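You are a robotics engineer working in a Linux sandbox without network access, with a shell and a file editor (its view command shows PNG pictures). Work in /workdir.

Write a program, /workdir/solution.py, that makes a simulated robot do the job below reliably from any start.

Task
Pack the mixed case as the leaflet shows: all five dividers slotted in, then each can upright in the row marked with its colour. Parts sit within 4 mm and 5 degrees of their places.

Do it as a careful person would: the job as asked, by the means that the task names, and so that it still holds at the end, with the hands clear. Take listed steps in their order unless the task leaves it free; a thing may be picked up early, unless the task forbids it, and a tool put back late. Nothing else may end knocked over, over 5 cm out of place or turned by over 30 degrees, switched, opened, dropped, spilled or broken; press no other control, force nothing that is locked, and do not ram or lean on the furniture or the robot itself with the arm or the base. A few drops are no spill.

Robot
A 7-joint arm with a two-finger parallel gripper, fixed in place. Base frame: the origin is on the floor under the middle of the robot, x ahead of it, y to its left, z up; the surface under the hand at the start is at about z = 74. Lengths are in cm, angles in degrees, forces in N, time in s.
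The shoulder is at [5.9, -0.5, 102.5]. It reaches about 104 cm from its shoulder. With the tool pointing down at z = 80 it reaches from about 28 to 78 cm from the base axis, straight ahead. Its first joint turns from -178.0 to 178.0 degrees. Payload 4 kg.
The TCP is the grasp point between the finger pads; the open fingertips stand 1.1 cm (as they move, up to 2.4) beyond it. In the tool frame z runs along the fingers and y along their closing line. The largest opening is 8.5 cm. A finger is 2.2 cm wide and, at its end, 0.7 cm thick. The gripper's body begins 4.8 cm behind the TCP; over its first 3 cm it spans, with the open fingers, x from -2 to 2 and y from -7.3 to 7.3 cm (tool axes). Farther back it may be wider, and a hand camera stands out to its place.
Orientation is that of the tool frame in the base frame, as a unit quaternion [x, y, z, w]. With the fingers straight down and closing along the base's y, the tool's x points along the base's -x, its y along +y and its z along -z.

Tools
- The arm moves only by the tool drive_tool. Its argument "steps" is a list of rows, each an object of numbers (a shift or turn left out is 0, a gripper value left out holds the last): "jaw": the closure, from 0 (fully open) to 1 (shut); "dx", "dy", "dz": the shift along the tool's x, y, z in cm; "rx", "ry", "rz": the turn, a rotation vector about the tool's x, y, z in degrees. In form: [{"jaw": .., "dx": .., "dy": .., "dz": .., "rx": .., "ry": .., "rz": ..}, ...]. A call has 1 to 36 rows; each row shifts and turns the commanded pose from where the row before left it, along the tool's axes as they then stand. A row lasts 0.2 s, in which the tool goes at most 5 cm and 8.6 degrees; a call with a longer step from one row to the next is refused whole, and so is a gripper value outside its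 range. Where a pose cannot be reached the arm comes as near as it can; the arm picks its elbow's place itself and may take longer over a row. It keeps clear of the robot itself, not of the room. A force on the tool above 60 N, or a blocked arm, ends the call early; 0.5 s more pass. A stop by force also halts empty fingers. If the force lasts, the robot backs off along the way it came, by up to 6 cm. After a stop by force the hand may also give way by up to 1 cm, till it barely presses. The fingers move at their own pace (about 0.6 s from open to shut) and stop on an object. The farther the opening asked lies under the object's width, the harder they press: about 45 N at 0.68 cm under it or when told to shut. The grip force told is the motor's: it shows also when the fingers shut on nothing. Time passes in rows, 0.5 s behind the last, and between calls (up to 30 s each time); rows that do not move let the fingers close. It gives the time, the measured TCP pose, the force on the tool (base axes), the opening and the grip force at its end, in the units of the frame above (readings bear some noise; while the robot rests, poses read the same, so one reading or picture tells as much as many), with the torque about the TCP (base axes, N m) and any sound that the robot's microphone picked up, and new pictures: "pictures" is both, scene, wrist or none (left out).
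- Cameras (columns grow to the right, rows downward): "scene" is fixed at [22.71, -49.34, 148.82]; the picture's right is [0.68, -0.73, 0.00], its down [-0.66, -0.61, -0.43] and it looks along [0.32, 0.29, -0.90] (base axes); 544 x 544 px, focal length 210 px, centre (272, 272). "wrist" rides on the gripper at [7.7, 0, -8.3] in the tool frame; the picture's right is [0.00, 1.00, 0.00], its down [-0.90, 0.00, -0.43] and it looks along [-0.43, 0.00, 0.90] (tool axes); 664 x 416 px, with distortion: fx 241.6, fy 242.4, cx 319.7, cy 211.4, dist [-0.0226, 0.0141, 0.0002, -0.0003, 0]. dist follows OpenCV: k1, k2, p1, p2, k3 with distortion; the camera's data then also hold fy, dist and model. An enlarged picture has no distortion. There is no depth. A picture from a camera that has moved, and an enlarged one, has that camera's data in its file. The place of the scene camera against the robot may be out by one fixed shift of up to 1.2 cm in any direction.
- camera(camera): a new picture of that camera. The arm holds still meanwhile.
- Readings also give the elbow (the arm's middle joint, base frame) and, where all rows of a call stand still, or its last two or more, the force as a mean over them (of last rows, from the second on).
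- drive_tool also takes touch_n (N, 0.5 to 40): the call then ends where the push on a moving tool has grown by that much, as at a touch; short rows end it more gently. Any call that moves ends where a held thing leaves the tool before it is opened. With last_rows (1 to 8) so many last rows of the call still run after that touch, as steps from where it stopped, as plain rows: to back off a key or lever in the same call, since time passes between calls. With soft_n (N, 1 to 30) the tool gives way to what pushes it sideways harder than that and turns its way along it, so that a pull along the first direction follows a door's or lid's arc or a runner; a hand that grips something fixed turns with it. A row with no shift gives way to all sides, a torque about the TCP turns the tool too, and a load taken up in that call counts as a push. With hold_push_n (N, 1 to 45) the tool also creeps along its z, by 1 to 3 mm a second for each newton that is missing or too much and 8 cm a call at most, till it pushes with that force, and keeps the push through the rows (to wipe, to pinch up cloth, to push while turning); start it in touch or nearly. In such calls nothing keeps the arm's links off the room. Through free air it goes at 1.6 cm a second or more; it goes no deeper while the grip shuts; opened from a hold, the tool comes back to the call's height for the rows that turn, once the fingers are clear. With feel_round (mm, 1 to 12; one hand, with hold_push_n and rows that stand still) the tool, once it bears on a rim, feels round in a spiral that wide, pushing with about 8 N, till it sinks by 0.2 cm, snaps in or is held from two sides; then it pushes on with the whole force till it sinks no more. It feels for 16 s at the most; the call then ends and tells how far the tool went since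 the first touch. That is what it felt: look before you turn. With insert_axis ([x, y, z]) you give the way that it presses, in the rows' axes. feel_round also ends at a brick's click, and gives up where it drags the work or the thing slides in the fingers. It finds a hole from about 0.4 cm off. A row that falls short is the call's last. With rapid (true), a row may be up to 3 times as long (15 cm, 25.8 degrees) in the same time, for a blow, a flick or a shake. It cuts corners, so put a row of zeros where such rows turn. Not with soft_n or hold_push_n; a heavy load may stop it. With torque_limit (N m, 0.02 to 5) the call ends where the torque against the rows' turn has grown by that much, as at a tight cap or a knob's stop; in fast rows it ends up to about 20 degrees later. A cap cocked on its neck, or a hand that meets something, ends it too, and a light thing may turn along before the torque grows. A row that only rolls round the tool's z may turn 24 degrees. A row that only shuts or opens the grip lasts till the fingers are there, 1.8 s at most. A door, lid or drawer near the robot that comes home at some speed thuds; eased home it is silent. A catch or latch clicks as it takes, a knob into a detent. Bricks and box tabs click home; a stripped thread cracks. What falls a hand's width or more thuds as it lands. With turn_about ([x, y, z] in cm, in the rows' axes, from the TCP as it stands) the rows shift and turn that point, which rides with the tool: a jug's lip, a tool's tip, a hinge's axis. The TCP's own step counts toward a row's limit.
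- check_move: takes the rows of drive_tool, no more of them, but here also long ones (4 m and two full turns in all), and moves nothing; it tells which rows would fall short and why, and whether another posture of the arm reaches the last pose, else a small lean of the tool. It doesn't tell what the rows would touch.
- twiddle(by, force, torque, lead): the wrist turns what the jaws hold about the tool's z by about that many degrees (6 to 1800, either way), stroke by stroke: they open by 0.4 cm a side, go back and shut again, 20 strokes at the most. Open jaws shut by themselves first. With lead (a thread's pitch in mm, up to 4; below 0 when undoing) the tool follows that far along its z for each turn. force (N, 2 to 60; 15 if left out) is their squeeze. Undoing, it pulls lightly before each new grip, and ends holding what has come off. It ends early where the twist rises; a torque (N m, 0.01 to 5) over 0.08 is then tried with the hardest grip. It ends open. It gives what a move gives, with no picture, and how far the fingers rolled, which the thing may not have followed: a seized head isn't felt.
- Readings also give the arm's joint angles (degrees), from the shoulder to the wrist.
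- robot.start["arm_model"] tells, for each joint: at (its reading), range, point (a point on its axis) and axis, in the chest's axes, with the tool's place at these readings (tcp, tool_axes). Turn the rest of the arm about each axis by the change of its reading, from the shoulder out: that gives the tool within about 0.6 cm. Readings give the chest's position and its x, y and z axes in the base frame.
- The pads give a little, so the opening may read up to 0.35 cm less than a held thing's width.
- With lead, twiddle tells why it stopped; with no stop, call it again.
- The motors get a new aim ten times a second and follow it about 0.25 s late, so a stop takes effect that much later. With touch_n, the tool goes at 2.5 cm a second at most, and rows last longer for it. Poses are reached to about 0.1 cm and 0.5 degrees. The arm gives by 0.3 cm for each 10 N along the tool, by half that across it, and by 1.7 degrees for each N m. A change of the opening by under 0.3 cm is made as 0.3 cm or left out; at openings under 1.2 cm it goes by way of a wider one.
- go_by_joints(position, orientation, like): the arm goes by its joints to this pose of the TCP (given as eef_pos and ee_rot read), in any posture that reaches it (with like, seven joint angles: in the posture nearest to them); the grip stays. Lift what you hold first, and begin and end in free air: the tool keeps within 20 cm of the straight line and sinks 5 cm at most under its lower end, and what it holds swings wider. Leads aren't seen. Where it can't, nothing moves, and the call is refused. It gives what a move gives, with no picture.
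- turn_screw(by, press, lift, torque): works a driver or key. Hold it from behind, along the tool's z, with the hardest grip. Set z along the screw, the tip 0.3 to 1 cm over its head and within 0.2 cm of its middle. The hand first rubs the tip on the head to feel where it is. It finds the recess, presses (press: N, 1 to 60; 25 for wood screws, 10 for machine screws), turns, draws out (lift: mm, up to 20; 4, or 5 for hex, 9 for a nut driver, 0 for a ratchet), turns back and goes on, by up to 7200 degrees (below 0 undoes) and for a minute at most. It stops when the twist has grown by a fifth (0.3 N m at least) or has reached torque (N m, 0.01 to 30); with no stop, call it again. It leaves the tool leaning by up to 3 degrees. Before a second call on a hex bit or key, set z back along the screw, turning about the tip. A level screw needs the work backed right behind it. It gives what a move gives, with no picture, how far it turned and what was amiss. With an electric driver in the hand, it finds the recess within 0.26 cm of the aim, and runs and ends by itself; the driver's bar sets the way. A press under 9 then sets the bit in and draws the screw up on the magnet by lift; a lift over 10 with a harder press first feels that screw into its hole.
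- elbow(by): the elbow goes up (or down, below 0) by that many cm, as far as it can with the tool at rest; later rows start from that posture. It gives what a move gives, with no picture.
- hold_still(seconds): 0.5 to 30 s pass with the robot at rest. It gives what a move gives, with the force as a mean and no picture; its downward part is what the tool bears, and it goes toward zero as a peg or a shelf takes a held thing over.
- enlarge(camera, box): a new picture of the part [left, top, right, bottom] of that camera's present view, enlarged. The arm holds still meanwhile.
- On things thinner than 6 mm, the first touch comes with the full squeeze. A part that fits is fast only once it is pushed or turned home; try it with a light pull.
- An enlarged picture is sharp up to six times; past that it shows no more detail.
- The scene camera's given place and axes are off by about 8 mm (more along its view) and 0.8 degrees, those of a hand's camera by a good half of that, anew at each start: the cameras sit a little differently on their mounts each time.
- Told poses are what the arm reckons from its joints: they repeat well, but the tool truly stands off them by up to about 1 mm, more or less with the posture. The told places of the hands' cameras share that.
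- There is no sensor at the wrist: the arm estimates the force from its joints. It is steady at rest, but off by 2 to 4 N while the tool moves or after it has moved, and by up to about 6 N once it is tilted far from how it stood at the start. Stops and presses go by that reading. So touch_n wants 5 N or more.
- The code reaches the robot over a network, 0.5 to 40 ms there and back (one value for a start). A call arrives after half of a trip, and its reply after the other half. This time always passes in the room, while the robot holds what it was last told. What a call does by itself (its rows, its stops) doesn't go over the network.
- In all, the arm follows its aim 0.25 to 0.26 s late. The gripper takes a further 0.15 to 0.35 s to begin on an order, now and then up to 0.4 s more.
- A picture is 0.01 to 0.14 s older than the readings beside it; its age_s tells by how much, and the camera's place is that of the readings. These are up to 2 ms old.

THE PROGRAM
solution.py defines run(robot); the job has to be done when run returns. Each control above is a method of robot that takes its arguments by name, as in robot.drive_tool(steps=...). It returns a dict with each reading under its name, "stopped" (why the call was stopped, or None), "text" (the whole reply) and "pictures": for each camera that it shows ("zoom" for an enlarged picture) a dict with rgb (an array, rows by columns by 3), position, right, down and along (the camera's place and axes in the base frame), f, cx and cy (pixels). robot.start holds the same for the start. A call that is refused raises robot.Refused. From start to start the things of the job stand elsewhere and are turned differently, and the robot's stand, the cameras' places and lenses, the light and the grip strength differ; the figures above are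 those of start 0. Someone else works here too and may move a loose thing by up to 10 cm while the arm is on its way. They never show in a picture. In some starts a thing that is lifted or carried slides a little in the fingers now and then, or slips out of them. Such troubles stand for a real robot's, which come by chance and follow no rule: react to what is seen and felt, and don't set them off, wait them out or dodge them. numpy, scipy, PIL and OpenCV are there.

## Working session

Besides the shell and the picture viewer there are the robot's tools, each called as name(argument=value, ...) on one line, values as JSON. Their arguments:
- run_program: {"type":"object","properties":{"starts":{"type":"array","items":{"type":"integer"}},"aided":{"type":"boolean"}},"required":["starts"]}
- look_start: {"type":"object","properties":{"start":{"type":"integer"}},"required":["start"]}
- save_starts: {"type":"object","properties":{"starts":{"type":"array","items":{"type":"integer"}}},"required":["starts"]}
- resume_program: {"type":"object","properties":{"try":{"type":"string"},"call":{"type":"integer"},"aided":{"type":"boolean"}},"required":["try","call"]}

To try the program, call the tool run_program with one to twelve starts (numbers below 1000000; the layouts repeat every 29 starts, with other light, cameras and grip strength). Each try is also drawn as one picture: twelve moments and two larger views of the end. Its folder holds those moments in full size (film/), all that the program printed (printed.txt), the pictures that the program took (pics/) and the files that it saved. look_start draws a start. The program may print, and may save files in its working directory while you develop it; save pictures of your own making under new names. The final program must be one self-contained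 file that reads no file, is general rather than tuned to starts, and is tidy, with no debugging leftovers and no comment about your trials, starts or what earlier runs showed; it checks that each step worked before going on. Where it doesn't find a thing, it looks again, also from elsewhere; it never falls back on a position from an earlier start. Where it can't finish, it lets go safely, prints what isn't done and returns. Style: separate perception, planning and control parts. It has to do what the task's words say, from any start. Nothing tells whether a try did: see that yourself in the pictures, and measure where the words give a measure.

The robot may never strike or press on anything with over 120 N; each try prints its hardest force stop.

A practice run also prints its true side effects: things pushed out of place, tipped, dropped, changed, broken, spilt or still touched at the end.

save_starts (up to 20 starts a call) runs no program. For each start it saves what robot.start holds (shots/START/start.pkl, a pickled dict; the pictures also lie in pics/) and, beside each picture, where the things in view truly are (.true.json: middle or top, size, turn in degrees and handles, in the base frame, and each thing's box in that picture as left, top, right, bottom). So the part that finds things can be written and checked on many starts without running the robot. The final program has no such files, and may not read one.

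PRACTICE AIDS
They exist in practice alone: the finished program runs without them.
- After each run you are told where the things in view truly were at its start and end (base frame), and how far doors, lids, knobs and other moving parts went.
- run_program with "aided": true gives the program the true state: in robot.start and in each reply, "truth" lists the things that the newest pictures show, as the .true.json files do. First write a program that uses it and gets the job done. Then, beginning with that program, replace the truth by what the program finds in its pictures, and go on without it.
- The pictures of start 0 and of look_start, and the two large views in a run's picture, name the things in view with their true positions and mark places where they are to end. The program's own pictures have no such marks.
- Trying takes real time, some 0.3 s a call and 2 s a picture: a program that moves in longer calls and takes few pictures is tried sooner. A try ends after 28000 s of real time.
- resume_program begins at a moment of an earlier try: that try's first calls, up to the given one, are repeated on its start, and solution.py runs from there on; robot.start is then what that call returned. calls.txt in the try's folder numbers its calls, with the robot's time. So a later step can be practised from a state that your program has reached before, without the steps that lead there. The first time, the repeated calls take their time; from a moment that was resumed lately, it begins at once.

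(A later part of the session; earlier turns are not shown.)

```bash
cd /workdir; sed -n '294,700p' src/10_perception.py
```

```text
def case_in_place(view, case, packed, others):
    """Whether a view bears out the case, with its packed parts, better at its pose than close by."""
    beside = np.mean([case_agreement(view, case.shifted(shift), packed, others) for shift in circle(1.5, 6)])
    log("  case in place", round(case_agreement(view, case, packed, others) - beside, 2))  # dev
    return case_agreement(view, case, packed, others) > beside + 0.14


def balance_white(views, case):
    """Take the floor of the empty case as neutral."""
    floor = case.place(lattice(np.arange(-8, 9, 2), np.arange(-6, 7, 2), [TABLE + CASE_FLOOR]))
    white = np.nanmedian([view.lookup(view.rgb, floor) for view in views], (0, 1))
    views[0].camera.gains = (white.mean() / white).astype(np.float32)


def search_leaflet(views, area):
    """The leaflet as a solid, or None."""
    slope = math.cos(math.radians(LEAFLET_LEAN)) * UP + math.sin(math.radians(LEAFLET_LEAN)) * X
    points = [TABLE * UP + y * Y for y in np.linspace(-19, 19, 12)]
    normals = [-slope] * 12
    for side, height in itertools.product((-1, 1), (3, 7, 11, 15, 19)):
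        points.append(TABLE * UP + side * LEAFLET_HALF[0] * Y + height * slope)
        normals.append(side * Y)
    found = search_white_outline(views, area, np.array(points), np.array(normals), np.arange(-20, 21, 2))
    if not found or found[0][0] < 0.12:
        return None
    sheet = Pose(TABLE * UP + LEAFLET_HALF[1] * slope, np.column_stack([Y, slope, np.cross(Y, slope)]))
    return Box(found[0][1] @ sheet, [*LEAFLET_HALF + 0.5, 1.0], COLOURS + ["card"])


# ---- Standing cans -----------------------------------------------------------

LID_CONTRAST = 0.5


def lid_evidence(view, area, z):
    """How much each place of a level area looks like the middle of a lid: a grey disc within rings."""
    points = area.points(z)
    colours = np.log(view.colours(points) + 10)
    seen = np.isfinite(colours[..., 0]).astype(np.float32)
    du, dv = (np.nan_to_num(ndimage.gaussian_filter(colours, (0.7, 0.7, 0), order=order)) / area.step
              for order in ((1, 0, 0), (0, 1, 0)))
    energy = (du ** 2 + dv ** 2).sum(-1) + 0.15
    reach = round(3.0 / area.step)
    u, v = area.step * np.mgrid[-reach:reach + 1, -reach:reach + 1]
    radius, double = np.hypot(u, v), 2 * np.arctan2(v, u)
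    ring, disc = (radius > 2.1) & (radius < 2.95), radius < 1.9

    def gather(image, weights, shape):
        return cv2.filter2D(image, -1, (weights * shape / shape.sum()).astype(np.float32),
                            borderType=cv2.BORDER_CONSTANT)

    roundness = (gather((du ** 2 - dv ** 2).sum(-1) / energy, np.cos(double), ring)
                 + gather(2 * (du * dv).sum(-1) / energy, np.sin(double), ring))
    grey = gather(np.nan_to_num(view.shows("metal", points)), 1, disc)
    return np.where(gather(seen, 1, ring) > 0.9, roundness * grey, np.nan)


def rim_steps(view, centres, spokes):
    """How much brighter a lid's rim round each centre would be than its inside and its outside, along each spoke."""
    brightness = np.log(view.rgb.min(-1) + 10)
    inside, rim, outside = (view.lookup(brightness, centres[:, None] + radius * spokes) for radius in (2.35, 2.62, 2.9))
    return np.nan_to_num(np.tanh(np.array([rim - inside, rim - outside]) / 0.3))


def centre_lid(view, point):
    """The middle of the level lid near a point, from the bright ring of its rim, and that ring's contrast.

    The rim is compared only with what belongs to the can: the lid's wall on the far side, the shoulder on the near.
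    """
    spokes = circle(1, 48)
    sights = view.pose().p - point - LID_RADIUS * spokes
    slants = (sights * spokes).sum(1) / sights[:, 2]
    weights = np.array([ramp(slants, 0.15, -0.05), ramp(slants, -0.3, -0.1)]) + 1e-6
    for reach, step in ((0.6, 0.1), (0.1, 0.025)):
        shifts = np.arange(-reach, reach + step / 2, step)
        centres = point + lattice(shifts, shifts, [0])
        contrast = np.einsum("ics,is->c", rim_steps(view, centres, spokes), weights / weights.sum(1, keepdims=True)) / 2
        point = centres[contrast.argmax()]
    return point, contrast.max()


def lid_in_view(view, point):
    """Whether a lid at a point would show whole, and from near and steeply enough to be made out."""
    sight = view.pose().p - point
    return norm(sight) < min(37, 1.55 * sight[2]) and np.isfinite(view.colours(point + circle(3.3, 12))).all()


def paint_of(views, lid):
    """For each colour, the share of the shoulder under a lid that shows it."""
    shares, weights = [], []
    for view in views:
        towards = view.pose().p - lid
        shoulder = np.array([lid + radius * heading(angle_of(towards) + side) - drop * UP
                             for radius, drop in ((3.0, 0.7), (3.15, 1.2)) for side in range(-60, 61, 15)])
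        share = np.array([mean_seen(view.shows(colour, shoulder), least=6) for colour in COLOURS])
        shares.append(np.nan_to_num(share))
        weights.append(np.isfinite(share[0]) * np.clip(gap(towards, 0 * UP) / towards[2], 0.05, 0.5) + 1e-6)
    return np.average(shares, 0, weights)


def find_lids(views, area, case):
    """The lids of the cans that stand on the table or in the case, each with the paint seen under it."""
    points = area.points(LID + CASE_FLOOR / 2)
    evidence = np.array([lid_evidence(view, area, LID + CASE_FLOOR / 2) for view in views])
    weights = np.isfinite(evidence) * np.array([norm(points - view.pose().p) ** -4 for view in views])
    score = (np.nan_to_num(evidence) * weights).sum(0) / np.maximum(weights.sum(0), 1e-20)
    lids = []
    for i, j in peaks(score, round(8 / area.step), 0.28):
        guess = np.r_[points[i, j, :2], LID + CASE_FLOOR * over_case(case, points[i, j])]
        lid, contrast = centre_lid(views[weights[:, i, j].argmax()], guess)
        paint = paint_of([view for view, weight in zip(views, weights[:, i, j]) if weight > 0], lid)
        STAT.append((lid, score[i, j], contrast, paint.max())) if "STAT" in globals() else None  # dev
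        if score[i, j] + 0.5 * contrast + 0.25 * paint.max() > 0.85:
            lids.append((lid, paint))
    return lids


def name_cans(lids, colours):
    """Cans for the lids, sharing out the colours that are left by the paint seen under each."""
    shares = np.reshape([[paint[COLOURS.index(colour)] for colour in colours] for _, paint in lids],
                        (len(lids), len(colours)))
    return [Can(colours[k], Pose(lids[n][0])) for n, k in zip(*optimize.linear_sum_assignment(-shares))]


def read_labels(views, case, things):
    """The colour marked on the walls for each row of the case, or None if they are not made out."""
    votes = np.full((len(views), 2, len(ROWS), len(COLOURS)), np.nan)
    for (k, view), (n, side), (row, u) in itertools.product(enumerate(views), enumerate((-1, 1)), enumerate(ROWS)):
        eye = case.local(view.pose().p)
        if side * eye[1] - CASE_HALF[1] > 0.25 * (eye[2] - RIM):
            patch = case.place(lattice(u + np.arange(-2, 2.1), [side * CASE_HALF[1]], RIM - np.array([1.9, 2.6])))
            patch = patch[view.sees_past(patch, things)]
            votes[k, n, row] = [mean_seen(view.shows(colour, patch), least=4) for colour in COLOURS]
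    votes = np.nan_to_num(mean_seen(votes.reshape(-1, len(ROWS), len(COLOURS))))
    rows, colours = optimize.linear_sum_assignment(-votes)
    return [COLOURS[k] for k in colours] if (votes[rows, colours] > 0.45).sum() >= 3 else None


# ---- Standing dividers -------------------------------------------------------

def warmth(colours):
    return np.log((colours[..., 0] + 10) / (colours[..., 2] + 10))


def brownness(colours):
    return ramp(warmth(colours), -0.05, 0.15) * ramp(warmth(colours), 1.0, 0.8)


def standing_out(middle, *sides):
    """How much a colour looks like a divider's top edge: browner or lighter than those at its sides."""
    lighter = np.log((middle[..., 0] + 10) / (np.max(sides, 0)[..., 0] + 10))
    browner = warmth(middle) - warmth(np.array(sides)).max(0)
    return brownness(middle) * np.tanh(np.maximum(0, np.maximum(lighter / 0.25, browner / 0.3)))


def edge_evidence(near, middle, far, slant):
    """How much three colours in a row look like a top edge; at a slant its near side is the divider's face."""
    return standing_out(middle, near, far) * (1 - slant) + standing_out(middle, far) * slant


def slot_evidence(near, middle, far, slant):
    """How much three colours in a row look like a slot in a rack: darker than the wood at its sides."""
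    darker = np.log((np.minimum(near[..., 0], far[..., 0]) + 10) / (middle[..., 0] + 10))
    return np.minimum(brownness(near), brownness(far)) * np.tanh(np.maximum(darker, 0) / 0.6) * (1 - slant)


def line_evidence(views, line, stations, offsets, evidence):
    """For each view, the evidence at stations along a level frame's x axis and at offsets across it."""
    responses = []
    for view in views:
        eye = line.local(view.pose().p)
        strips = [view.colours(line.place(lattice(stations, offsets + math.copysign(0.4, eye[1]) * side, [0])))
                  for side in (1, 0, -1)]
        responses.append(evidence(*strips, 0.7 * ramp(abs(eye[1]) / eye[2], 0.08, 0.2)))
    return np.reshape(responses, (len(views), len(stations), len(offsets)))


def trace_line(views, line, half_length, evidence=edge_evidence):
    """Refine a level frame whose x axis lies near a top edge or a slot; gives it and the share seen."""
    stations, offsets = np.arange(-half_length, half_length + 0.01, 0.25), np.arange(-0.8, 0.81, 0.04)
    for _ in range(2):
        response = mean_seen(line_evidence(views, line, stations, offsets, evidence))
        response = ndimage.gaussian_filter1d(response, 2.5, mode="nearest")
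        found, strength = peak_offsets(response, offsets)
        fit = optimize.least_squares(lambda x: strength * (x[0] + x[1] * stations - found), [0, 0],
                                     loss="cauchy", f_scale=0.06)
        line = line @ level(0, fit.x[0], 0, math.degrees(math.atan(fit.x[1])))
    close = (strength > 0.2) & (np.abs(fit.x[0] + fit.x[1] * stations - found) < 0.15)
    return line, close.sum() / max(20, np.isfinite(response).all(1).sum())


def measure_divider(views, line, least_sharpness):
    """The standing divider whose top edge lies near a frame's x axis and ends sharply enough, or None."""
    line, share = trace_line(views, line, 10)
    step = 0.05
    stations = np.arange(-22, 22, step)
    cover = mean_seen(line_evidence(views, line, stations, np.zeros(1), edge_evidence))[:, 0]
    covered = np.cumsum(np.nan_to_num(np.clip(cover / max(np.nanmedian(cover[np.abs(stations) < 8]), 0.2), 0, 1) - 0.5)) * step
    points = line.place(lattice(stations, [-0.6, 0, 0.6], [0])).reshape(-1, 3, 3)
    left, middle, right = np.clip(warmth(np.moveaxis([view.colours(points) for view in views], 2, 0)), -0.5, 0.6)
    presence = mean_seen(middle - np.minimum(left, right))
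    rise = np.nan_to_num(ndimage.gaussian_filter1d(presence, 7, order=1, mode="nearest")) / step
    options = []
    for kind, chamfers in itertools.product(DIVIDER_LENGTH, np.arange(0.2, 1.4, 0.1)):
        span = round((DIVIDER_LENGTH[kind] - chamfers) / step)
        ends = np.sqrt(np.maximum(rise[:-span], 0) * np.maximum(-rise[span:], 0))
        score = ends + 0.3 * (covered[span:] - covered[:-span])
        best = score.argmax()
        options.append((score[best], ends[best], kind, stations[best] + span * step / 2))
    _, sharpness, kind, centre = max(options)
    STAT.append((line, share, sharpness, np.diff(sorted(max(o[0] for o in options if o[2] == k) for k in DIVIDER_LENGTH))[0])) if "STAT" in globals() else None  # dev
    if share < 0.7 or sharpness < least_sharpness:
        return None
    line, _ = trace_line(views, line @ Pose(centre * X), DIVIDER_LENGTH[kind] / 2 - 1)
    return Divider(kind, line.shifted(-DIVIDER_HEIGHT / 2 * UP))


def edge_in_place(view, divider):
    """Whether a view shows the far side of a divider's top edge where it should be; None if it cannot tell."""
    far = -np.sign(divider.pose.local(view.pose().p)[1])
    stations, offsets = np.arange(1.5 - divider.half[0], divider.half[0] - 1.5, 0.25), np.arange(-0.8, 0.81, 0.04)
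    points = lattice(stations, far * (offsets + DIVIDER_THICKNESS / 2), [DIVIDER_HEIGHT / 2])
    colours = view.colours(divider.pose.place(points)).reshape(len(stations), -1, 3)
    falls = [np.maximum(-ndimage.gaussian_filter1d(values, 2.0, order=1, mode="nearest") / 0.04, 0)
             for values in (warmth(colours), np.log(colours[..., 0] + 10))]
    found, strength = peak_offsets(sum(falls) * ramp(warmth(colours), 0.0, 0.2), offsets)
    seen = np.isfinite(colours).all((1, 2))
    close = (strength > 0.4) & (np.abs(found) < 0.25)
    halves = [close[half & seen].mean() for half in (stations < 0, stations > 0) if (half & seen).sum() > 12]
    log("  seated?", np.round(halves, 2), round(np.median(found[seen]), 2) if seen.any() else None)  # dev
    return min(halves) > 0.35 if len(halves) == 2 else None


def is_seated(views, divider):
    """Whether the views, from more than one side, bear out a divider in its place."""
    verdicts = [edge_in_place(view, divider) for view in views]
    return verdicts.count(True) >= max(2, 3 * verdicts.count(False) + 1)


def find_standing_dividers(views, area, yaws):
    """The dividers that stand in their racks within an area."""
    points = area.points(RACKED_TOP)
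    mosaic = mean_seen(np.array([view.colours(points) for view in views])).astype(np.float32)
    reach = round(10 / area.step)
    score, direction = np.zeros(area.shape), np.zeros(area.shape)
    for yaw in yaws:
        side = np.round(0.55 * heading(yaw + 90)[:2] / area.step).astype(int)
        left, right = np.roll(mosaic, side, (0, 1)), np.roll(mosaic, -side, (0, 1))
        evidence = np.maximum(edge_evidence(left, mosaic, right, 0.3), edge_evidence(right, mosaic, left, 0.3))
        end = np.round(reach * heading(yaw)[1::-1]).astype(int)
        kernel = cv2.line(np.zeros((2 * reach + 1,) * 2, np.float32), reach - end, reach + end, 1)
        total = cv2.filter2D(np.nan_to_num(evidence), -1, kernel / kernel.sum(), borderType=cv2.BORDER_CONSTANT)
        direction[total > score] = yaw
        score = np.maximum(score, total)
    dividers = []
    for i, j in peaks(score, round(2.5 / area.step), 0.22)[:40]:
        if all(divider.distance(points[i, j]) > 1.5 for divider in dividers):
            divider = measure_divider(views, level(*points[i, j], direction[i, j]), 0.05)
            if divider and all(other.distance(divider.pose.p) > 1.5 for other in dividers):
                dividers.append(divider)
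    return dividers


# ---- Parts in any pose -------------------------------------------------------

def outline_probes(part, eyes, band):
    """Points just inside and just outside a part's outline as seen from the eyes, in its own frame."""
    if isinstance(part, Divider):
        x, _, z = part.half
        rings = [np.vstack([lattice(np.linspace(1.5 - x, x - 1.5, 12), [0], [-z - shift, z + shift]),
                            lattice([-x - shift, x + shift], [0], np.linspace(1 - z, z - 1, 6))])
                 for shift in (-band, band)]
        return np.array(rings)[:, None]
    front = eyes * [1, 1, 0] / gap(eyes, 0 * UP)[:, None]
    axes = np.stack([front, np.cross(UP, front), np.broadcast_to(UP, front.shape)], 1)
    arc = np.array([3.0 * heading(angle) for angle in np.linspace(-50, 50, 6)])
    rings = [np.vstack([lattice([0], (CAN_RADIUS + shift) * np.array([-1, 1]), np.linspace(-2, -14, 9)),
                        arc + (shift - 0.4) * UP, arc - (shift + CAN_HEIGHT - 0.4) * UP]) for shift in (-band, band)]
    return np.array(rings)[:, None] @ axes


class Search:
    """Looks for a part in what the views show of its material beyond the solids that are known."""

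    def __init__(self, views, part, solids):
        self.views, self.part, self.random = views, part, np.random.default_rng(0)
        self.centre = part.pose.local(part.middle)
        self.images = [self.unexplained(view, solids) for view in views]
        self.solids, self.corner, self.room = solids, None, None

    def map_room(self, point):
        """Tabulate the distance to the known solids round a point, in steps of 1 cm."""
        self.corner = np.r_[point[:2] - 20, TABLE]
        grid = self.corner + lattice(range(41), range(41), range(28))
        distances = [solid.distance(grid) for solid in self.solids if solid.distance(point) < 24]
        self.room = np.min(distances + [grid[:, 2] - TABLE], 0).reshape(41, 41, 28)

    def unexplained(self, view, solids):
        """A picture that is positive where the part shows, negative where it cannot be and else zero."""
        image = np.max([view.layer(material) for material in self.part.materials], 0) - 0.5
        cover, alike = np.zeros((2, *image.shape), np.uint8)
        for solid in solids + [ROBOT_STAND]:
            corners = solid.pose.place(solid.outline)
            if corners[:, 2].max() > TABLE + 1:
                mask = alike if set(solid.materials) & set(self.part.materials) else cover
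                mask |= view.silhouette(corners)
        image[cover > 0] = np.maximum(image[cover > 0], -0.2)
        image[cv2.dilate(alike, np.ones((5, 5), np.uint8)) > 0] = 0
        return np.nan_to_num(image)

    def scores(self, middles, axes, band):
        """How well the views bear out the outline of the part in each of many poses, from -1 to 1."""
        total, origins = 0, middles - axes @ self.centre
        for view, image in zip(self.views, self.images):
            eyes = np.einsum("ni,nij->nj", view.pose().p - origins, axes)
            points = origins[:, None] + outline_probes(self.part, eyes, band) @ axes.swapaxes(1, 2)
            inner, outer = np.nan_to_num(view.lookup(image, points)).mean(-1)
            total = total + inner - outer
        lowest = (axes[:, 2] @ self.part.outline.T).min(1) + origins[:, 2]
        core = origins[:, None] + self.part.core @ axes.swapaxes(1, 2) - self.corner
        room = ndimage.map_coordinates(self.room, np.moveaxis(core, -1, 0), order=1, mode="nearest").min(1)
        overlap = np.maximum(TABLE - lowest, 0) + np.maximum(self.part.girth - 0.5 - room, 0)
        return total / len(self.views) - 0.2 * overlap

    def scatter(self, middles, axes, size, count):
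        """Random poses round each given one, which move its outline by about the given size."""
        levers = np.array([4.0, 11.0, 11.0] if isinstance(self.part, Divider) else [6.0, 6.0, np.inf])
        steps = size * self.random.normal(size=(2, len(middles), count, 3))
        return middles[:, None] + steps[0], steps[1] / levers

    def climb(self, middles, axes, spread):
        """Improve each of the poses step by step; gives the best one's score and the part in that pose."""
        rows = np.arange(len(middles))[:, None]
        for size in np.geomspace(spread, 0.05, 32):
            places, turns = self.scatter(middles, axes, size, 64)
            turned = np.repeat(axes, 64, 0) @ Rotation.from_rotvec(turns.reshape(-1, 3)).as_matrix()
            scores = self.scores(places.reshape(-1, 3), turned, np.clip(size, 0.25, 1.5))
            best = np.argsort(-scores.reshape(len(middles), -1))[:, :6]
            middles = places[rows, best].mean(1)
            axes = axes @ Rotation.from_rotvec(turns[rows, best].mean(1)).as_matrix()
        scores = self.scores(middles, axes, 0.5)
        k = scores.argmax()
        return scores[k], self.part.at(Pose(middles[k] - axes[k] @ self.centre, axes[k]))

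    def near(self, point, start=None):
        """The best pose near a point, in any orientation; a pose to start from may be given too."""
        self.map_room(point)
        middles = point + self.random.normal(size=(4000, 3)) * [3, 3, 1.5]
        axes = Rotation.random(4000, self.random).as_matrix()
        best = np.argsort(-self.scores(middles, axes, 1.5))[:8]
        middles, axes = middles[best], axes[best]
        if start:
            middles[-2:], axes[-2:] = start.place(self.centre), start.R
        return self.climb(middles, axes, 1.5)

    def anywhere(self, area):
        """The likeliest poses within an area with their scores, best first."""
        points = np.stack([area.points(z) for z in np.arange(TABLE + 0.5, TABLE + 23, 1.5)], 2)
        votes = [view.lookup(cv2.GaussianBlur(image, (0, 0), 4), points)
                 for view, image in zip(self.views, self.images)]
        votes = np.nansum(votes, 0) / (np.isfinite(votes).sum(0) + 2)
        found = [self.near(points[tuple(index)]) for index in peaks(ndimage.gaussian_filter(votes, 1), 9, 0.02)[:4]]
        return sorted(found, key=lambda entry: -entry[0])


def notch_evidence(views, divider):
    """How much the divider shows notches where it should have them."""
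    places, side = NOTCHES[divider.kind]
    points = lattice(places, [0], side * np.linspace(0.6, 3.3, 8))
    points = divider.pose.place(points[:, None] + np.outer(np.linspace(-0.9, 0.9, 19), X))
    contrasts = []
    for view in views:
        strips = np.log(view.colours(points) + 10)
        changes = norm(strips[:, 5:14] - (strips[:, :1] + strips[:, -1:]) / 2)
        contrasts.append(mean_seen(np.minimum(changes, 0.5)).max())
    return np.nan_to_num(mean_seen(np.array(contrasts)))


def rim_evidence(views, can):
    """How much a can shows a thin bright rim at the end where its lid should be; middling if no view faces it."""
    shifts = np.arange(-0.6, 0.61, 0.1)
    centres, spokes = can.pose.place(lattice(shifts, shifts, [-0.5, 0, 0.5])), circle(1, 48) @ can.pose.R.T
    sights = [(view, can.pose.local(view.pose().p)) for view in views]
    return max((rim_steps(view, centres, spokes).min(0).mean(1).max()
                for view, sight in sights if sight[2] > 0.3 * norm(sight)), default=0.1)


def right_way_up(views, thing):
    """The thing or its flipped twin, whichever the notches or the lid bear out."""
    evidence = notch_evidence if isinstance(thing, Divider) else rim_evidence
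    log("  ends", [round(float(evidence(views, twin)), 2) for twin in (thing, thing.flipped())])  # dev
    return max(thing, thing.flipped(), key=lambda twin: evidence(views, twin))


def settled(thing, case):
    """The thing in an exact standing pose or lying exactly level, if it was measured to be close to that."""
    (x, y, z), upright = thing.pose.p, thing.pose.R[2, 2]
    if isinstance(thing, Can):
        height = LID + CASE_FLOOR * over_case(case, thing.middle)
        return thing.at(level(x, y, height)) if upright > 0.992 and abs(z - height) < 0.7 else thing
    if abs(thing.pose.R[2, 1]) > 0.9988:
        tilt = np.cross(thing.pose.R[:, 1], UP * np.sign(thing.pose.R[2, 1]))
        return thing.at(turned_about(thing.pose, thing.middle, np.degrees(tilt)))
    height = RACKED_TOP - DIVIDER_HEIGHT / 2
    if upright > 0.993 and abs(thing.pose.R[2, 0]) < 0.04 and abs(z - height) < 0.5 and not over_case(case, thing.middle):
        return thing.at(level(*thing.top_edge.p[:2], height, thing.pose.yaw))
    return thing
```

```bash
cd /workdir; cat src/30_control.py; sed -n 1,250p src/40_job.py
```

```text
# =============================================================================
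# Control
# =============================================================================

class Trouble(Exception):
    """A step did not go as planned, so the table needs a new look."""


def between(a, b, fraction):
    change = Rotation.from_matrix(a.R.T @ b.R).as_rotvec(degrees=True)
    return Pose(a.p + fraction * (b.p - a.p), a.R @ turn(fraction * change))


def waypoints(path, step):
    """Evenly spaced poses along a path of tool poses, a step's length apart at the most."""
    shares = [max(norm(b.p - a.p) / step, angle_between(a, b) / 7.0, 1e-6) for a, b in zip(path, path[1:])]
    run = np.r_[0, np.cumsum(shares)]
    marks = np.linspace(0, run[-1], math.ceil(run[-1]) + 1)[1:]
    legs = np.minimum(np.searchsorted(run, marks), len(shares)) - 1
    return [between(path[k], path[k + 1], (mark - run[k]) / shares[k]) for k, mark in zip(legs, marks)]


def row(a, b):
    """The row that takes the tool from one pose to another."""
    change = a.inverse() @ b
    values = np.r_[change.p, Rotation.from_matrix(change.R).as_rotvec(degrees=True)]
    return dict(zip(("dx", "dy", "dz", "rx", "ry", "rz"), values.tolist()))


class Arm:
    """Moves the arm, keeps its latest readings and watches what it holds."""

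    def __init__(self, robot):
        self.robot, self.camera = robot, Camera()
        self.held = self.grip = None
        self.read(robot.start)

    @property
    def load(self):
        """The outline of what the fingers hold, in the tool frame."""
        return self.grip.pose.local(self.held.outline) if self.held else np.zeros((0, 3))

    def carried(self):
        """The held thing where it now is."""
        return self.held.at(self.pose @ self.grip.pose.inverse())

    def read(self, reply):
        self.pose = Pose(reply["eef_pos"], Rotation.from_quat(reply["ee_rot"]).as_matrix())
        self.width, self.joints, self.elbow = reply["width"], reply["joint angles"], np.array(reply["elbow"])
        return reply["stopped"]

    def look(self):
        picture = self.robot.camera(camera="wrist")["pictures"]["wrist"]
        return View(picture, self.camera, self.pose, self.width, self.pose.place(self.load))

    def drive(self, poses, step, **options):
        """Follow the poses and give the reason if the robot stopped on the way."""
        for _ in range(12):
            path = waypoints([self.pose, *poses], step)
            rows = [row(a, b) for a, b in zip([self.pose] + path, path[:36])]
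            stopped = self.read(self.robot.drive_tool(steps=rows, **options))
            log("   at", self.pose.p, "err", self.pose.p - poses[-1].p, round(angle_between(self.pose, poses[-1]), 1), "w", self.width, (stopped or "")[:60])  # dev
            slid = "left the tool" in (stopped or "")
            if self.held:
                self.check_hold(slid)
            if slid:
                poses = path[np.argmin([norm(pose.p - self.pose.p) + angle_between(pose, self.pose) for pose in path]):]
            elif stopped or len(path) <= 36:
                return stopped
            else:
                poses = path[36:]
        return "the way was not followed to its end"

    def check_hold(self, slid):
        """Notice if the held thing is gone, or if a can has slid so far that it hangs by its neck."""
        thing, grip = self.held, self.grip
        if slid:
            self.read(self.robot.hold_still(seconds=0.5))
            log("   alarm", self.width)  # dev
        if self.width < 0.5 * grip.width or self.width < grip.squeeze + 0.08:
            self.held = self.grip = None
            raise Trouble(f"the {thing.name} slipped out of the fingers")
        if isinstance(thing, Can) and self.width < grip.width - 0.4:
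            neck = fingertip(self.width) - NECK_HEIGHT / 2
            self.grip = dataclasses.replace(grip, pose=grip.pose.at_height(neck), width=self.width, slide=HEADROOM)

    def near(self, pose, distance, angle):
        return norm(self.pose.p - pose.p) < distance and angle_between(self.pose, pose) < angle

    def move(self, poses, step=4.0):
        """Follow poses through free air."""
        stopped = self.drive(poses, step)
        if not stopped and not self.near(poses[-1], 0.4, 1.5):
            stopped = self.drive(poses[-1:], step)
        if not self.near(poses[-1], 1.0, 3.0):
            raise Trouble(f"the arm did not arrive ({stopped or 'out of reach'})")

    def settle(self, pose):
        """Trim the tool's pose as finely as the arm allows."""
        for _ in range(2):
            if not self.near(pose, 0.08, 0.3):
                self.move([pose])

    def feel(self, poses, step=0.5):
        """Follow poses slowly until something is touched; gives how far short of the last the tool stopped."""
        self.drive(poses, step, touch_n=8.0)
        return norm(self.pose.p - poses[-1].p)

    def rise(self, height):
        return self.drive([within_reach(self.pose.at_height(max(self.pose.p[2], height)))], 4.5)

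    def jump(self, pose):
        """Rise and go by the joints to a pose in free air, with the elbow up and the wrist far from its limits."""
        self.rise(112)
        plane = azimuth(wrist_of(pose))
        posture = [plane, 30, 0, 50, 0, 100, swing_and_yaw(pose)[1] - plane]
        with contextlib.suppress(self.robot.Refused):
            self.read(self.robot.go_by_joints(position=pose.p.tolist(), like=[float(q) for q in posture],
                                              orientation=Rotation.from_matrix(pose.R).as_quat().tolist()))

    def lift_elbow(self):
        """Bring the elbow back up if it has drifted aside."""
        if abs((self.elbow - SHOULDER) @ heading(azimuth(wrist_of(self.pose)) + 90)) > 14:
            with contextlib.suppress(self.robot.Refused):
                self.read(self.robot.elbow(by=30))

    def untwist(self):
        """Take a new posture if the wrist or the shoulder has turned over."""
        plane = azimuth(wrist_of(self.pose))
        if self.joints[5] < 0 or abs(self.joints[0] - plane) > 85:
            log("   untwist", self.joints)  # dev
            self.jump(tool_down(SHOULDER + 48 * heading(plane) + 12 * UP, plane))
        self.lift_elbow()

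    def set_jaws(self, width):
        self.read(self.robot.drive_tool(steps=[{"jaw": 1 - width / MAX_OPENING}]))

    def open(self, width):
        self.held = self.grip = None
        if abs(self.width - width) > 0.25:
            self.set_jaws(width)

    def take(self, thing, grip):
        """Shut the fingers and tell whether they stopped on the thing's width."""
        self.set_jaws(grip.squeeze)
        log("   grip", self.width)  # dev
        if abs(self.width - grip.width) > min(0.4, 0.7 * grip.width) or self.width < grip.squeeze + 0.08:
            return False
        error = grip.on(thing).inverse() @ self.pose
        between_pads = Pose(error.p * [1, 0, 1], turn(Rotation.from_matrix(error.R).as_rotvec(degrees=True) * Y))
        pose = grip.pose if grip.grazing else grip.pose @ between_pads
        self.held, self.grip = thing, dataclasses.replace(grip, pose=pose)
        return True


# =============================================================================
# The job
# =============================================================================

TABLE_NEAR = 22.0
SWEEP = (-80, -57, -34, -11, 12, 35, 58)
MAX_STEPS, MAX_TROUBLES, MAX_SEARCHES = 90, 24, 3
MAX_TRIES = {Can: 24, Divider: 40}


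class Scout:
    """Takes the camera to viewpoints and keeps the world up to date with what it shows."""

    def __init__(self, arm, world):
        self.arm, self.world = arm, world
        self.doubts, self.examined, self.alarms, self.searches = [], [], set(), collections.Counter()

    def views_from(self, poses):
        arm, views = self.arm, []
        arm.open(MAX_OPENING)
        for pose in filter(None, poses):
            arm.untwist()
            if arm.drive(plan_transit(self.world, arm.pose, above_things(self.world, pose)), 4.5):
                raise Trouble("the arm was stopped on its way to a viewpoint")
            views.append(arm.look())
        return views

    def opposite_views(self, target, height, yaw, offset=(0, 0, 0)):
        """Two views of a point, half a turn apart, so that errors of the camera's mount cancel."""
        stances = [(yaw, np.array(offset)), (yaw + 180, -np.array(offset))]
        stances.sort(key=lambda stance: abs(wrap(stance[0] - swing_and_yaw(self.arm.pose)[1])))
        return self.views_from([viewpoint(target + height * UP + shift, target, angle) for angle, shift in stances])

    def views_round(self, target, angle, out):
        """Slanting views of a point from four sides, one of them at an angle."""
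        angles = sorted(wrap(angle - azimuth(target) + np.arange(0, 360, 90))) + np.array(azimuth(target))
        return self.views_from([viewpoint(np.r_[(target + out * heading(angle))[:2], max(target[2] + 24, 108)],
                                          target, angle) for angle in angles])

    def sweep(self, radius):
        """Views of the whole table."""
        poses = [within_reach(tool_down(SHOULDER + radius * heading(angle) + 17.5 * UP, angle + 90, 10))
                 for angle in SWEEP]
        self.arm.jump(poses[0])
        return self.views_from(poses)

    def view_case(self, stances):
        """Views of the case from above, for pairs of a turn from the arm's plane and a tilt."""
        middle, poses = self.world.case.p, []
        for change, tilt in stances:
            yaw = azimuth(middle) + change
            axes = tool_down(middle, yaw, tilt).R
            eye = middle + 116 * UP + (5 - tilt / 4.5) * heading(yaw)
            poses.append(within_reach(Pose(eye - axes @ CAMERA_IN_TOOL, axes)))
        return self.views_from(poses)

    # ---- Finding everything ----

    def survey(self):
        """Find everything anew."""
        world, first, views = self.world, self.world.case is None, []
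        for radius in (50, 38, 60):
            views += self.sweep(radius)
            if self.find_case(views):
                break
        else:
            raise Trouble("the case is not to be seen")
        close = self.view_case([(120, 10), (50, 0), (0, 25), (-60, 0), (-120, 20)])
        views += close
        world.case = fit_case(views, world.case, world.packed(Can), calibrate=first)[0]
        if first:
            balance_white(close, world.case)
        world.leaflet = world.leaflet or search_leaflet(views, Area((55, -40), (95, 40), 0.5))
        self.take_stock(views, close)
        self.find_missing(views)
        log("survey", world.case.p[:2], round(world.case.yaw, 2), self.arm.camera.mount, world.leaflet and world.leaflet.pose.p, [int(place.done) for place in world.places], "strays", [(thing.name, thing.middle) for thing in world.strays()], "missing", [part.name for part in world.unpacked(world.loose)])  # dev
        dump_world("survey", world, self.arm.camera)  # dev

    def find_case(self, views):
        world = self.world
        if world.case:
            pose, share, fixed = fit_case(views, world.case, world.packed(Can))
            if not fixed or share < 0.55:
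                pose = find_case(views, Area.around(world.case.p, 15, 0.5), world.case.yaw + np.arange(-60, 61, 2),
                                 world.packed(Can))
        else:
            pose = find_case(views, Area((22, -45), (78, 45), 0.5), np.arange(0, 180, 2), calibrate=True)
        world.case = pose or world.case
        return pose is not None

    def take_stock(self, views, close):
        """Note the cans and dividers that stand, and the places that have been filled."""
        world = self.world
        packed = [world.case.place(can.pose.p) for can in world.packed(Can)]
        lids = [(lid, paint) for lid, paint in find_lids(views, Area((18, -88), (98, 72), 0.2), world.case)
                if all(gap(lid, other) > 3 for other in packed)]
        world.loose = name_cans(lids, [part.colour for part in world.unpacked() if isinstance(part, Can)])
        for place in world.places:
            if not place.done and isinstance(place.part, Divider):
                place.done = is_seated(close, place.thing(world.case))
        if not all(place.done for place in world.places[:len(DIVIDER_PLACES)]):
            for divider in find_standing_dividers(views, Area((20, -60), (80, 55), 0.2), np.arange(0, 180, 2)):
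                wanted = [part.name for part in world.unpacked(world.loose)]
                if divider.name in wanted and not over_case(world.case, divider.middle, 1.0):
                    world.loose.append(divider)
        world.loose = [thing for thing in world.loose if all(gap(thing.middle, doubt) > 1.5 for doubt in self.doubts)]
        self.doubts = []
        self.sort_out()

    def sort_out(self):
        """Count loose cans that stand in a cell of their colour as packed, and note the racks and the table."""
        world = self.world
        for place, can in itertools.product(world.places, list(world.loose)):
            if isinstance(can, Can) and can.standing and can.name == place.part.name and not place.done:
                if gap(can.pose.p, place.thing(world.case).pose.p) < 0.7:
                    place.done = True
                    world.loose.remove(can)
        world.note_racks()
        world.note_table()

    def find_missing(self, views):
        """Search for the parts that neither stand nor are packed, if need be from elsewhere too."""
        world = self.world
        for radius in (None, 62):
            missing = [part for part in world.unpacked(world.loose) if self.searches[part.name] < MAX_SEARCHES]
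            if missing and radius:
                views = views + self.sweep(radius)
            for part in missing:
                found = Search(views, part, world.solids()).anywhere(Area((24, -88), (95, 66), 1.5))
                log(" search", part.name, [(round(score, 2), thing.middle) for score, thing in found])  # dev
                for _, guess in [entry for entry in found if entry[0] > 0.04][:3]:
                    if self.examine(guess):
                        break
                else:
                    self.searches[part.name] += bool(radius)

    def examine(self, thing):
        """Measure a loose thing's pose from close by; gives it, or None if it is not there."""
        world = self.world
        world.loose = [other for other in world.loose if other is not thing] + [thing]
        if isinstance(thing, Can):
            views = self.views_round(thing.middle, angle_of(thing.pose.R[:, 2]), 25)
        else:
            views = self.views_round(thing.middle, angle_of(thing.pose.R[:, 1] + 0.5 * thing.pose.R[:, 0]), 18)
        world.loose.remove(thing)
        if len(views) < 2:
            return None
        score, found = Search(views, thing, world.solids()).near(thing.middle, thing.pose)
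        found = settled(right_way_up(views, found), world.case)
        log(" examine", found.name, round(score, 2), found.middle, "yaw", round(found.pose.yaw), "tilt", round(180 - lean_of(found.pose)), len(views))  # dev
        dump_world("examine", world, self.arm.camera, thing=found.name, pose=found.pose, guess=thing.pose, score=score, views=len(views))  # dev
        if score < 0.26 or found.middle[0] < TABLE_NEAR:
            return None
        world.loose.append(found)
        self.examined.append(found)
        self.sort_out()
        return found

    def read_labels(self):
        """Look at the long walls from outside and lay out the cells by the colours marked there."""
        world, views = self.world, []
        for shift, out, side in itertools.product((0, -10, 10), (16, 24), (-1, 1)):
            wall = world.case.place([0, side * CASE_HALF[1], RIM])
            eye = world.case.place([shift, side * (CASE_HALF[1] + out), 108])
            views += self.views_from([viewpoint(eye, wall, azimuth(eye))])
            labels = read_labels(views, world.case, world.loose) if views else None
            if labels:
                log("labels", labels, len(views))  # dev
                return world.add_cells(labels)
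        raise Trouble("the marks on the case are not to be made out")

    # ---- Checks on the way ----

    def alarm(self, message):
        """Ask for a new survey, unless one has just been made for the same reason."""
        if message not in self.alarms:
            self.alarms.add(message)
            raise Trouble(message)

    def check_scene(self, view):
        """Make sure that the standing cans which the view should show are still in their places."""
        loose = self.world.loose
        for can in loose:
            if isinstance(can, Can) and can.standing and lid_in_view(view, can.pose.p):
                in_sight = view.sees_past(can.pose.p + circle(2.7, 8), [other for other in loose if other is not can])
                if in_sight.all() and centre_lid(view, can.pose.p)[1] < LID_CONTRAST:
                    self.alarm(f"a {can.name} is no longer where it was")

    def check_case(self):
        """Make sure that the case has not moved."""
        world = self.world
        note("hover_case", pose=world.case, share=1)  # dev
        if not case_in_place(self.arm.look(), world.case, world.packed(), world.loose):
            self.alarm("the case is no longer where it was")

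    def doubt(self, thing):
        self.doubts.append(thing.middle)
        raise Trouble(f"the {thing.name} is not where it was seen")

    def measure_can(self, can):
        view = self.arm.look()
        lid, contrast = centre_lid(view, can.pose.p)
        log("  measure", lid - can.pose.p, round(contrast, 2))  # dev
        if contrast < LID_CONTRAST:
            self.doubt(can)
        can.pose = Pose(lid, can.pose.R)
        self.check_scene(view)

    def measure_divider(self, divider):
        """Measure a standing divider closely, and with it its rack."""
        edge = divider.top_edge
        views = self.opposite_views(edge.p, 27, azimuth(edge.p) + 90)
        found = measure_divider(views, edge, 0.25) if views else None
        if not found or found.kind != divider.kind:
            self.doubt(divider)
        self.world.loose[self.world.loose.index(divider)] = found
        for rack in self.world.racks:
            if rack.holds(found.middle):
                rack.follow(found.pose)
        self.check_scene(views[0])
        return found

    def measure_rack(self, rack):
        """Measure where the slots of a rack lie; gives how far it has moved."""
        before, top = rack.pose, TABLE + RACK_HEIGHT
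        views = self.opposite_views(rack.pose.at_height(top).p, 30, azimuth(rack.pose.p) + 90)
        lines = [trace_line(views, (slot @ Pose(shift * Y)).at_height(top), RACK_LENGTH / 2 - 1, slot_evidence)
                 for slot in rack.slots for shift in (0, -1, 1) if views]
        line, share = max(lines, key=lambda entry: entry[1], default=(None, 0))
        if share > 0.7:
            rack.follow(line)
        log("  rack", round(share, 2), before.local(rack.pose.p), round(rack.pose.yaw - before.yaw, 2))  # dev
        return rack.pose @ before.inverse()

    def confirm(self, place):
        """Look from above whether a part sits in its place, and measure the case again."""
        world = self.world
        middle = world.case.at_height(RIM).p
        if isinstance(place.part, Divider):
            yaw = azimuth(middle) + 90
            views = self.opposite_views(middle, 32, yaw, 7 * heading(yaw + wrap(world.case.yaw + 45 - yaw, 90)))
        else:
            yaw = azimuth(middle) + wrap(world.case.yaw + 90 - azimuth(middle), 180)
            views = self.views_from([viewpoint(middle + 35 * UP - 2 * heading(yaw), middle - 2 * heading(yaw), yaw)])
        pose, share, fixed = fit_case(views, world.case, world.packed(Can), world.loose) if views else (None, 0, False)
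        note("high_case", pose=pose, share=share)  # dev
        if share < 0.5 or not fixed:
            raise Trouble("the case is no longer where it was")
```

```bash
cd /workdir; sed -n 250,500p src/40_job.py
```

```text
            raise Trouble("the case is no longer where it was")
        world.case = pose
        if isinstance(place.part, Divider):
            place.done = is_seated(views, place.thing(pose))
        else:
            for cell in world.places[len(DIVIDER_PLACES):]:
                expected = cell.thing(pose).pose.p
                if cell is place or (cell.done and lid_in_view(views[0], expected)):
                    lid, contrast = centre_lid(views[0], expected)
                    log("  lid", lid - expected, round(contrast, 2)) if cell is place or contrast < 0.7 else None  # dev
                    cell.done = contrast > LID_CONTRAST and gap(lid, expected) < 0.55
                    if not cell.done:
                        raise Trouble(f"a {cell.part.name} does not sit in its place")
        if not place.done:
            raise Trouble(f"the {place.part.name} does not sit in its place")
        self.alarms.clear()


class Packer:
    """Fills the places of the case one after the other."""

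    def __init__(self, robot):
        self.arm, self.world = Arm(robot), World()
        self.scout = Scout(self.arm, self.world)
        self.tries, self.origin = collections.Counter(), None

    def work(self):
        """Take steps until none is left; after any trouble free the hand and look at everything again."""
        troubles, surveyed = 0, False
        for _ in range(MAX_STEPS):
            try:
                self.free_hand()
                if not surveyed:
                    self.scout.survey()
                    surveyed = True
                if not self.step():
                    if self.world.unpacked():
                        self.scout.alarm("no part that is left can be moved")
                    return
            except (Trouble, self.arm.robot.Refused) as trouble:
                print(f"Looking again: {trouble}.")
                troubles, surveyed = troubles + 1, False
                if troubles >= MAX_TROUBLES:
                    return

    def finish(self):
        """Leave the hand empty and clear, and say what is not done."""
        arm = self.arm
        for _ in range(3):
            with contextlib.suppress(Trouble, arm.robot.Refused):
                self.free_hand()
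                arm.rise(110)
                break
        left = [part.name for part in self.world.unpacked()]
        print(f"Not packed: {', '.join(left)}." if left else "The case is packed.")

    def step(self):
        """Right a fallen part or else fill the next place; tells whether there was something to do."""
        world = self.world
        if any(self.right(thing) for thing in world.strays() if self.may_try(thing)):
            return True
        for place in world.places:
            if not place.done:
                if self.may_try(place.part) and self.fill(place):
                    return True
                if isinstance(place.part, Divider):
                    return False
        if len(world.places) == len(DIVIDER_PLACES):
            self.scout.read_labels()
            return True
        return False

    def may_try(self, part):
        return self.tries[part.name] < MAX_TRIES[type(part)]

    def fill(self, place):
        """Bring a part into a place, or to a spot for a better grip; tells whether one could be moved."""
        world = self.world
        log("FILL", place.part.name, place.part.pose.p[:2])  # dev
        things = [thing for thing in world.loose if thing.name == place.part.name and thing.standing]
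        if isinstance(place.part, Divider):
            things = map(self.scout.measure_divider, sorted(things, key=lambda thing: gap(thing.middle, world.case.p)))
        else:
            things.sort(key=lambda thing: -gap(thing.middle, SHOULDER))
        for thing in things:
            move = Planner(world, thing).packing(place)
            if move:
                self.pack(move, place)
                return True
        for can in things:
            move = Planner(world, can).regripping(place)
            if move:
                self.shift(move)
                return True
        return False

    def right(self, thing):
        """Take a fallen or misplaced part a step towards standing ready; tells whether anything was done."""
        log("RIGHT", thing.name, thing.middle)  # dev
        dump_world("right", self.world, self.arm.camera, index=self.world.loose.index(thing))  # dev
        if not Planner(self.world, thing).righting():
            return False
        self.tries[thing.name] += 1
        found = thing if thing in self.scout.examined else self.scout.examine(thing)
        if not found:
            raise Trouble(f"the {thing.name} is not where it was seen")
        move = found in self.world.strays() and Planner(self.world, found).righting()
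        if move:
            if move.target.rack:
                move.pose = self.scout.measure_rack(move.target.rack) @ move.pose
            self.shift(move)
        return True

    # ---- Handling ----

    def pack(self, move, place):
        """Carry a part to the case, put it in and see that it sits."""
        arm = self.arm
        if not self.pick(move):
            return
        self.carry(move.pose)
        self.scout.check_case()
        above, goal = arm.pose, move.pose @ arm.grip.pose
        note("put", thing=move.thing.name, pose=move.pose)  # dev
        if isinstance(move.thing, Divider):
            arm.move([goal.at_height(above.p[2])])
            arm.feel(jiggle(goal, move.pose), 0.3)
            seated = arm.pose.p[2] < goal.p[2] + 6.5 and self.lower(goal) < DIVIDER_HEIGHT / 2 - 0.5
        else:
            arm.settle(goal.at_height(above.p[2]))
            seated = self.lower(goal) < MAX_SLIDE
        if not seated:
            arm.move([arm.pose.at_height(above.p[2])], step=1.2)
            raise Trouble(f"the {move.thing.name} does not go in")
        self.release()
        self.scout.confirm(place)

    def shift(self, move):
        """Carry a part to a pose in which it waits for a new grip."""
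        if self.pick(move):
            self.set_down(move.pose, move.target.rack is not None)

    def pick(self, move):
        """Take a thing and lift it clear; tells whether it still sits well enough in the fingers to go on."""
        arm, thing, grip = self.arm, move.thing, move.grip
        self.tries[thing.name] += 1
        log(" pick", thing.name, thing.pose.p, "grip", grip.pose.p, grip.width, round(grip.opening, 1), grip.grazing, round(grip.cost, 2), "tool", swing_and_yaw(grip.on(thing)), "->", move.pose.p, move.pose.R[2], swing_and_yaw(move.pose @ grip.pose))  # dev
        self.world.attempts.append(grip.on(thing))
        self.scout.examined.clear()
        arm.open(grip.opening)
        stand_off = within_reach(backed_off(grip.on(thing), STAND_OFF))
        arm.untwist()
        arm.move(plan_transit(self.world, arm.pose, stand_off))
        arm.lift_elbow()
        if isinstance(thing, Can) and thing.standing:
            self.scout.measure_can(thing)
        goal = grip.on(thing)
        note("pick", thing=thing.name, pose=thing.pose)  # dev
        arm.move([within_reach(backed_off(goal, 6.0))])
        if grip.grazing:
            advance = fingertip(grip.width) - fingertip(grip.opening)
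            arrived = arm.feel([backed_off(goal, -advance - 1.0)]) < 1.7
            arm.move([backed_off(arm.pose, advance - 0.3)])
        else:
            arrived = arm.feel([goal]) < 0.5
        if not (arrived and arm.take(thing, grip)):
            arm.open(grip.opening)
            arm.move([stand_off], step=1.5)
            self.scout.doubt(thing)
        self.world.loose.remove(thing)
        self.origin = arm.carried().pose if thing.standing else None
        arm.drive([lifted(self.world, arm.carried(), arm.grip)], 1.2)
        log("   NECK") if arm.grip.width != grip.width else None  # dev
        return arm.grip.width == grip.width or not thing.standing

    def carry(self, pose):
        arm, world = self.arm, self.world
        path = plan_carry(world, Relief(world.solids(), CARRY_MARGIN), arm.carried(), arm.grip, pose, slack=-1.5)
        if not path:
            raise Trouble(f"there is no way for the {arm.held.name}")
        arm.move(path, step=2.4)

    def lower(self, goal):
        """Lower the tool towards a pose until its load bears; gives how high above that pose it stays."""
        self.arm.feel([goal.shifted(-1.2 * UP)])
        log(" SEAT", round(self.arm.pose.p[2] - goal.p[2], 2))  # dev
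        return self.arm.pose.p[2] - goal.p[2]

    def find_slot(self, pose):
        """Feel to both sides for a slot with a corner of the held divider; gives the tool's goal in that slot."""
        arm, heights = self.arm, []
        tipped = corner_first(arm.held.at(pose)) @ arm.grip.pose
        arm.move([tipped.at_height(arm.pose.p[2])])
        for shift in (0, *np.outer(np.r_[1:7, 0.5:6], (0.13, -0.13)).ravel(), 0):
            aside = shift * pose.R[:, 1]
            above = [arm.pose.shifted(0.6 * UP), tipped.shifted(aside).at_height(arm.pose.p[2] + 0.6)] * bool(heights)
            arm.feel(above + [tipped.shifted(aside - 0.6 * UP)])
            heights.append(arm.pose.p[2] - tipped.p[2])
            log(" PROBE", round(shift, 2), round(heights[-1], 2), round((arm.pose.p - tipped.p) @ pose.R[:, 1], 2))  # dev
            if heights[-1] < max(0.6, np.median(heights) - 1.0):
                break
        goal = (pose @ arm.grip.pose).shifted(arm.pose.p - tipped.p)
        arm.feel([arm.pose.shifted(0.4 * UP), goal.shifted(0.4 * UP)], 0.3)
        return goal.shifted(-heights[-1] * UP)

    def set_down(self, pose, in_slot):
        """Carry the held thing to a pose, lower it until it bears and let go."""
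        arm, thing = self.arm, self.arm.held.at(pose)
        self.carry(pose)
        goal = self.find_slot(pose) if in_slot else pose @ arm.grip.pose
        if self.lower(goal) > MAX_SLIDE:
            raise Trouble(f"something is in the way of the {thing.name}")
        self.release()
        self.world.loose.append(thing)

    def release(self):
        arm = self.arm
        arm.open(arm.grip.release)
        arm.move([backed_off(arm.pose, 5.0)], step=1.5)
        arm.move([within_reach(backed_off(arm.pose, STAND_OFF - 5.0))])

    def free_hand(self):
        """Put what is held back where it stood, or failing that straight down."""
        arm, origin, self.origin = self.arm, self.origin, None
        if arm.held and origin:
            self.set_down(origin, isinstance(arm.held, Divider))
        elif arm.held:
            self.lower(arm.pose.shifted((TABLE - arm.pose.place(arm.load)[:, 2].min()) * UP))
            self.release()


def run(robot):
    packer = Packer(robot)
    packer.work()
    packer.finish()
```

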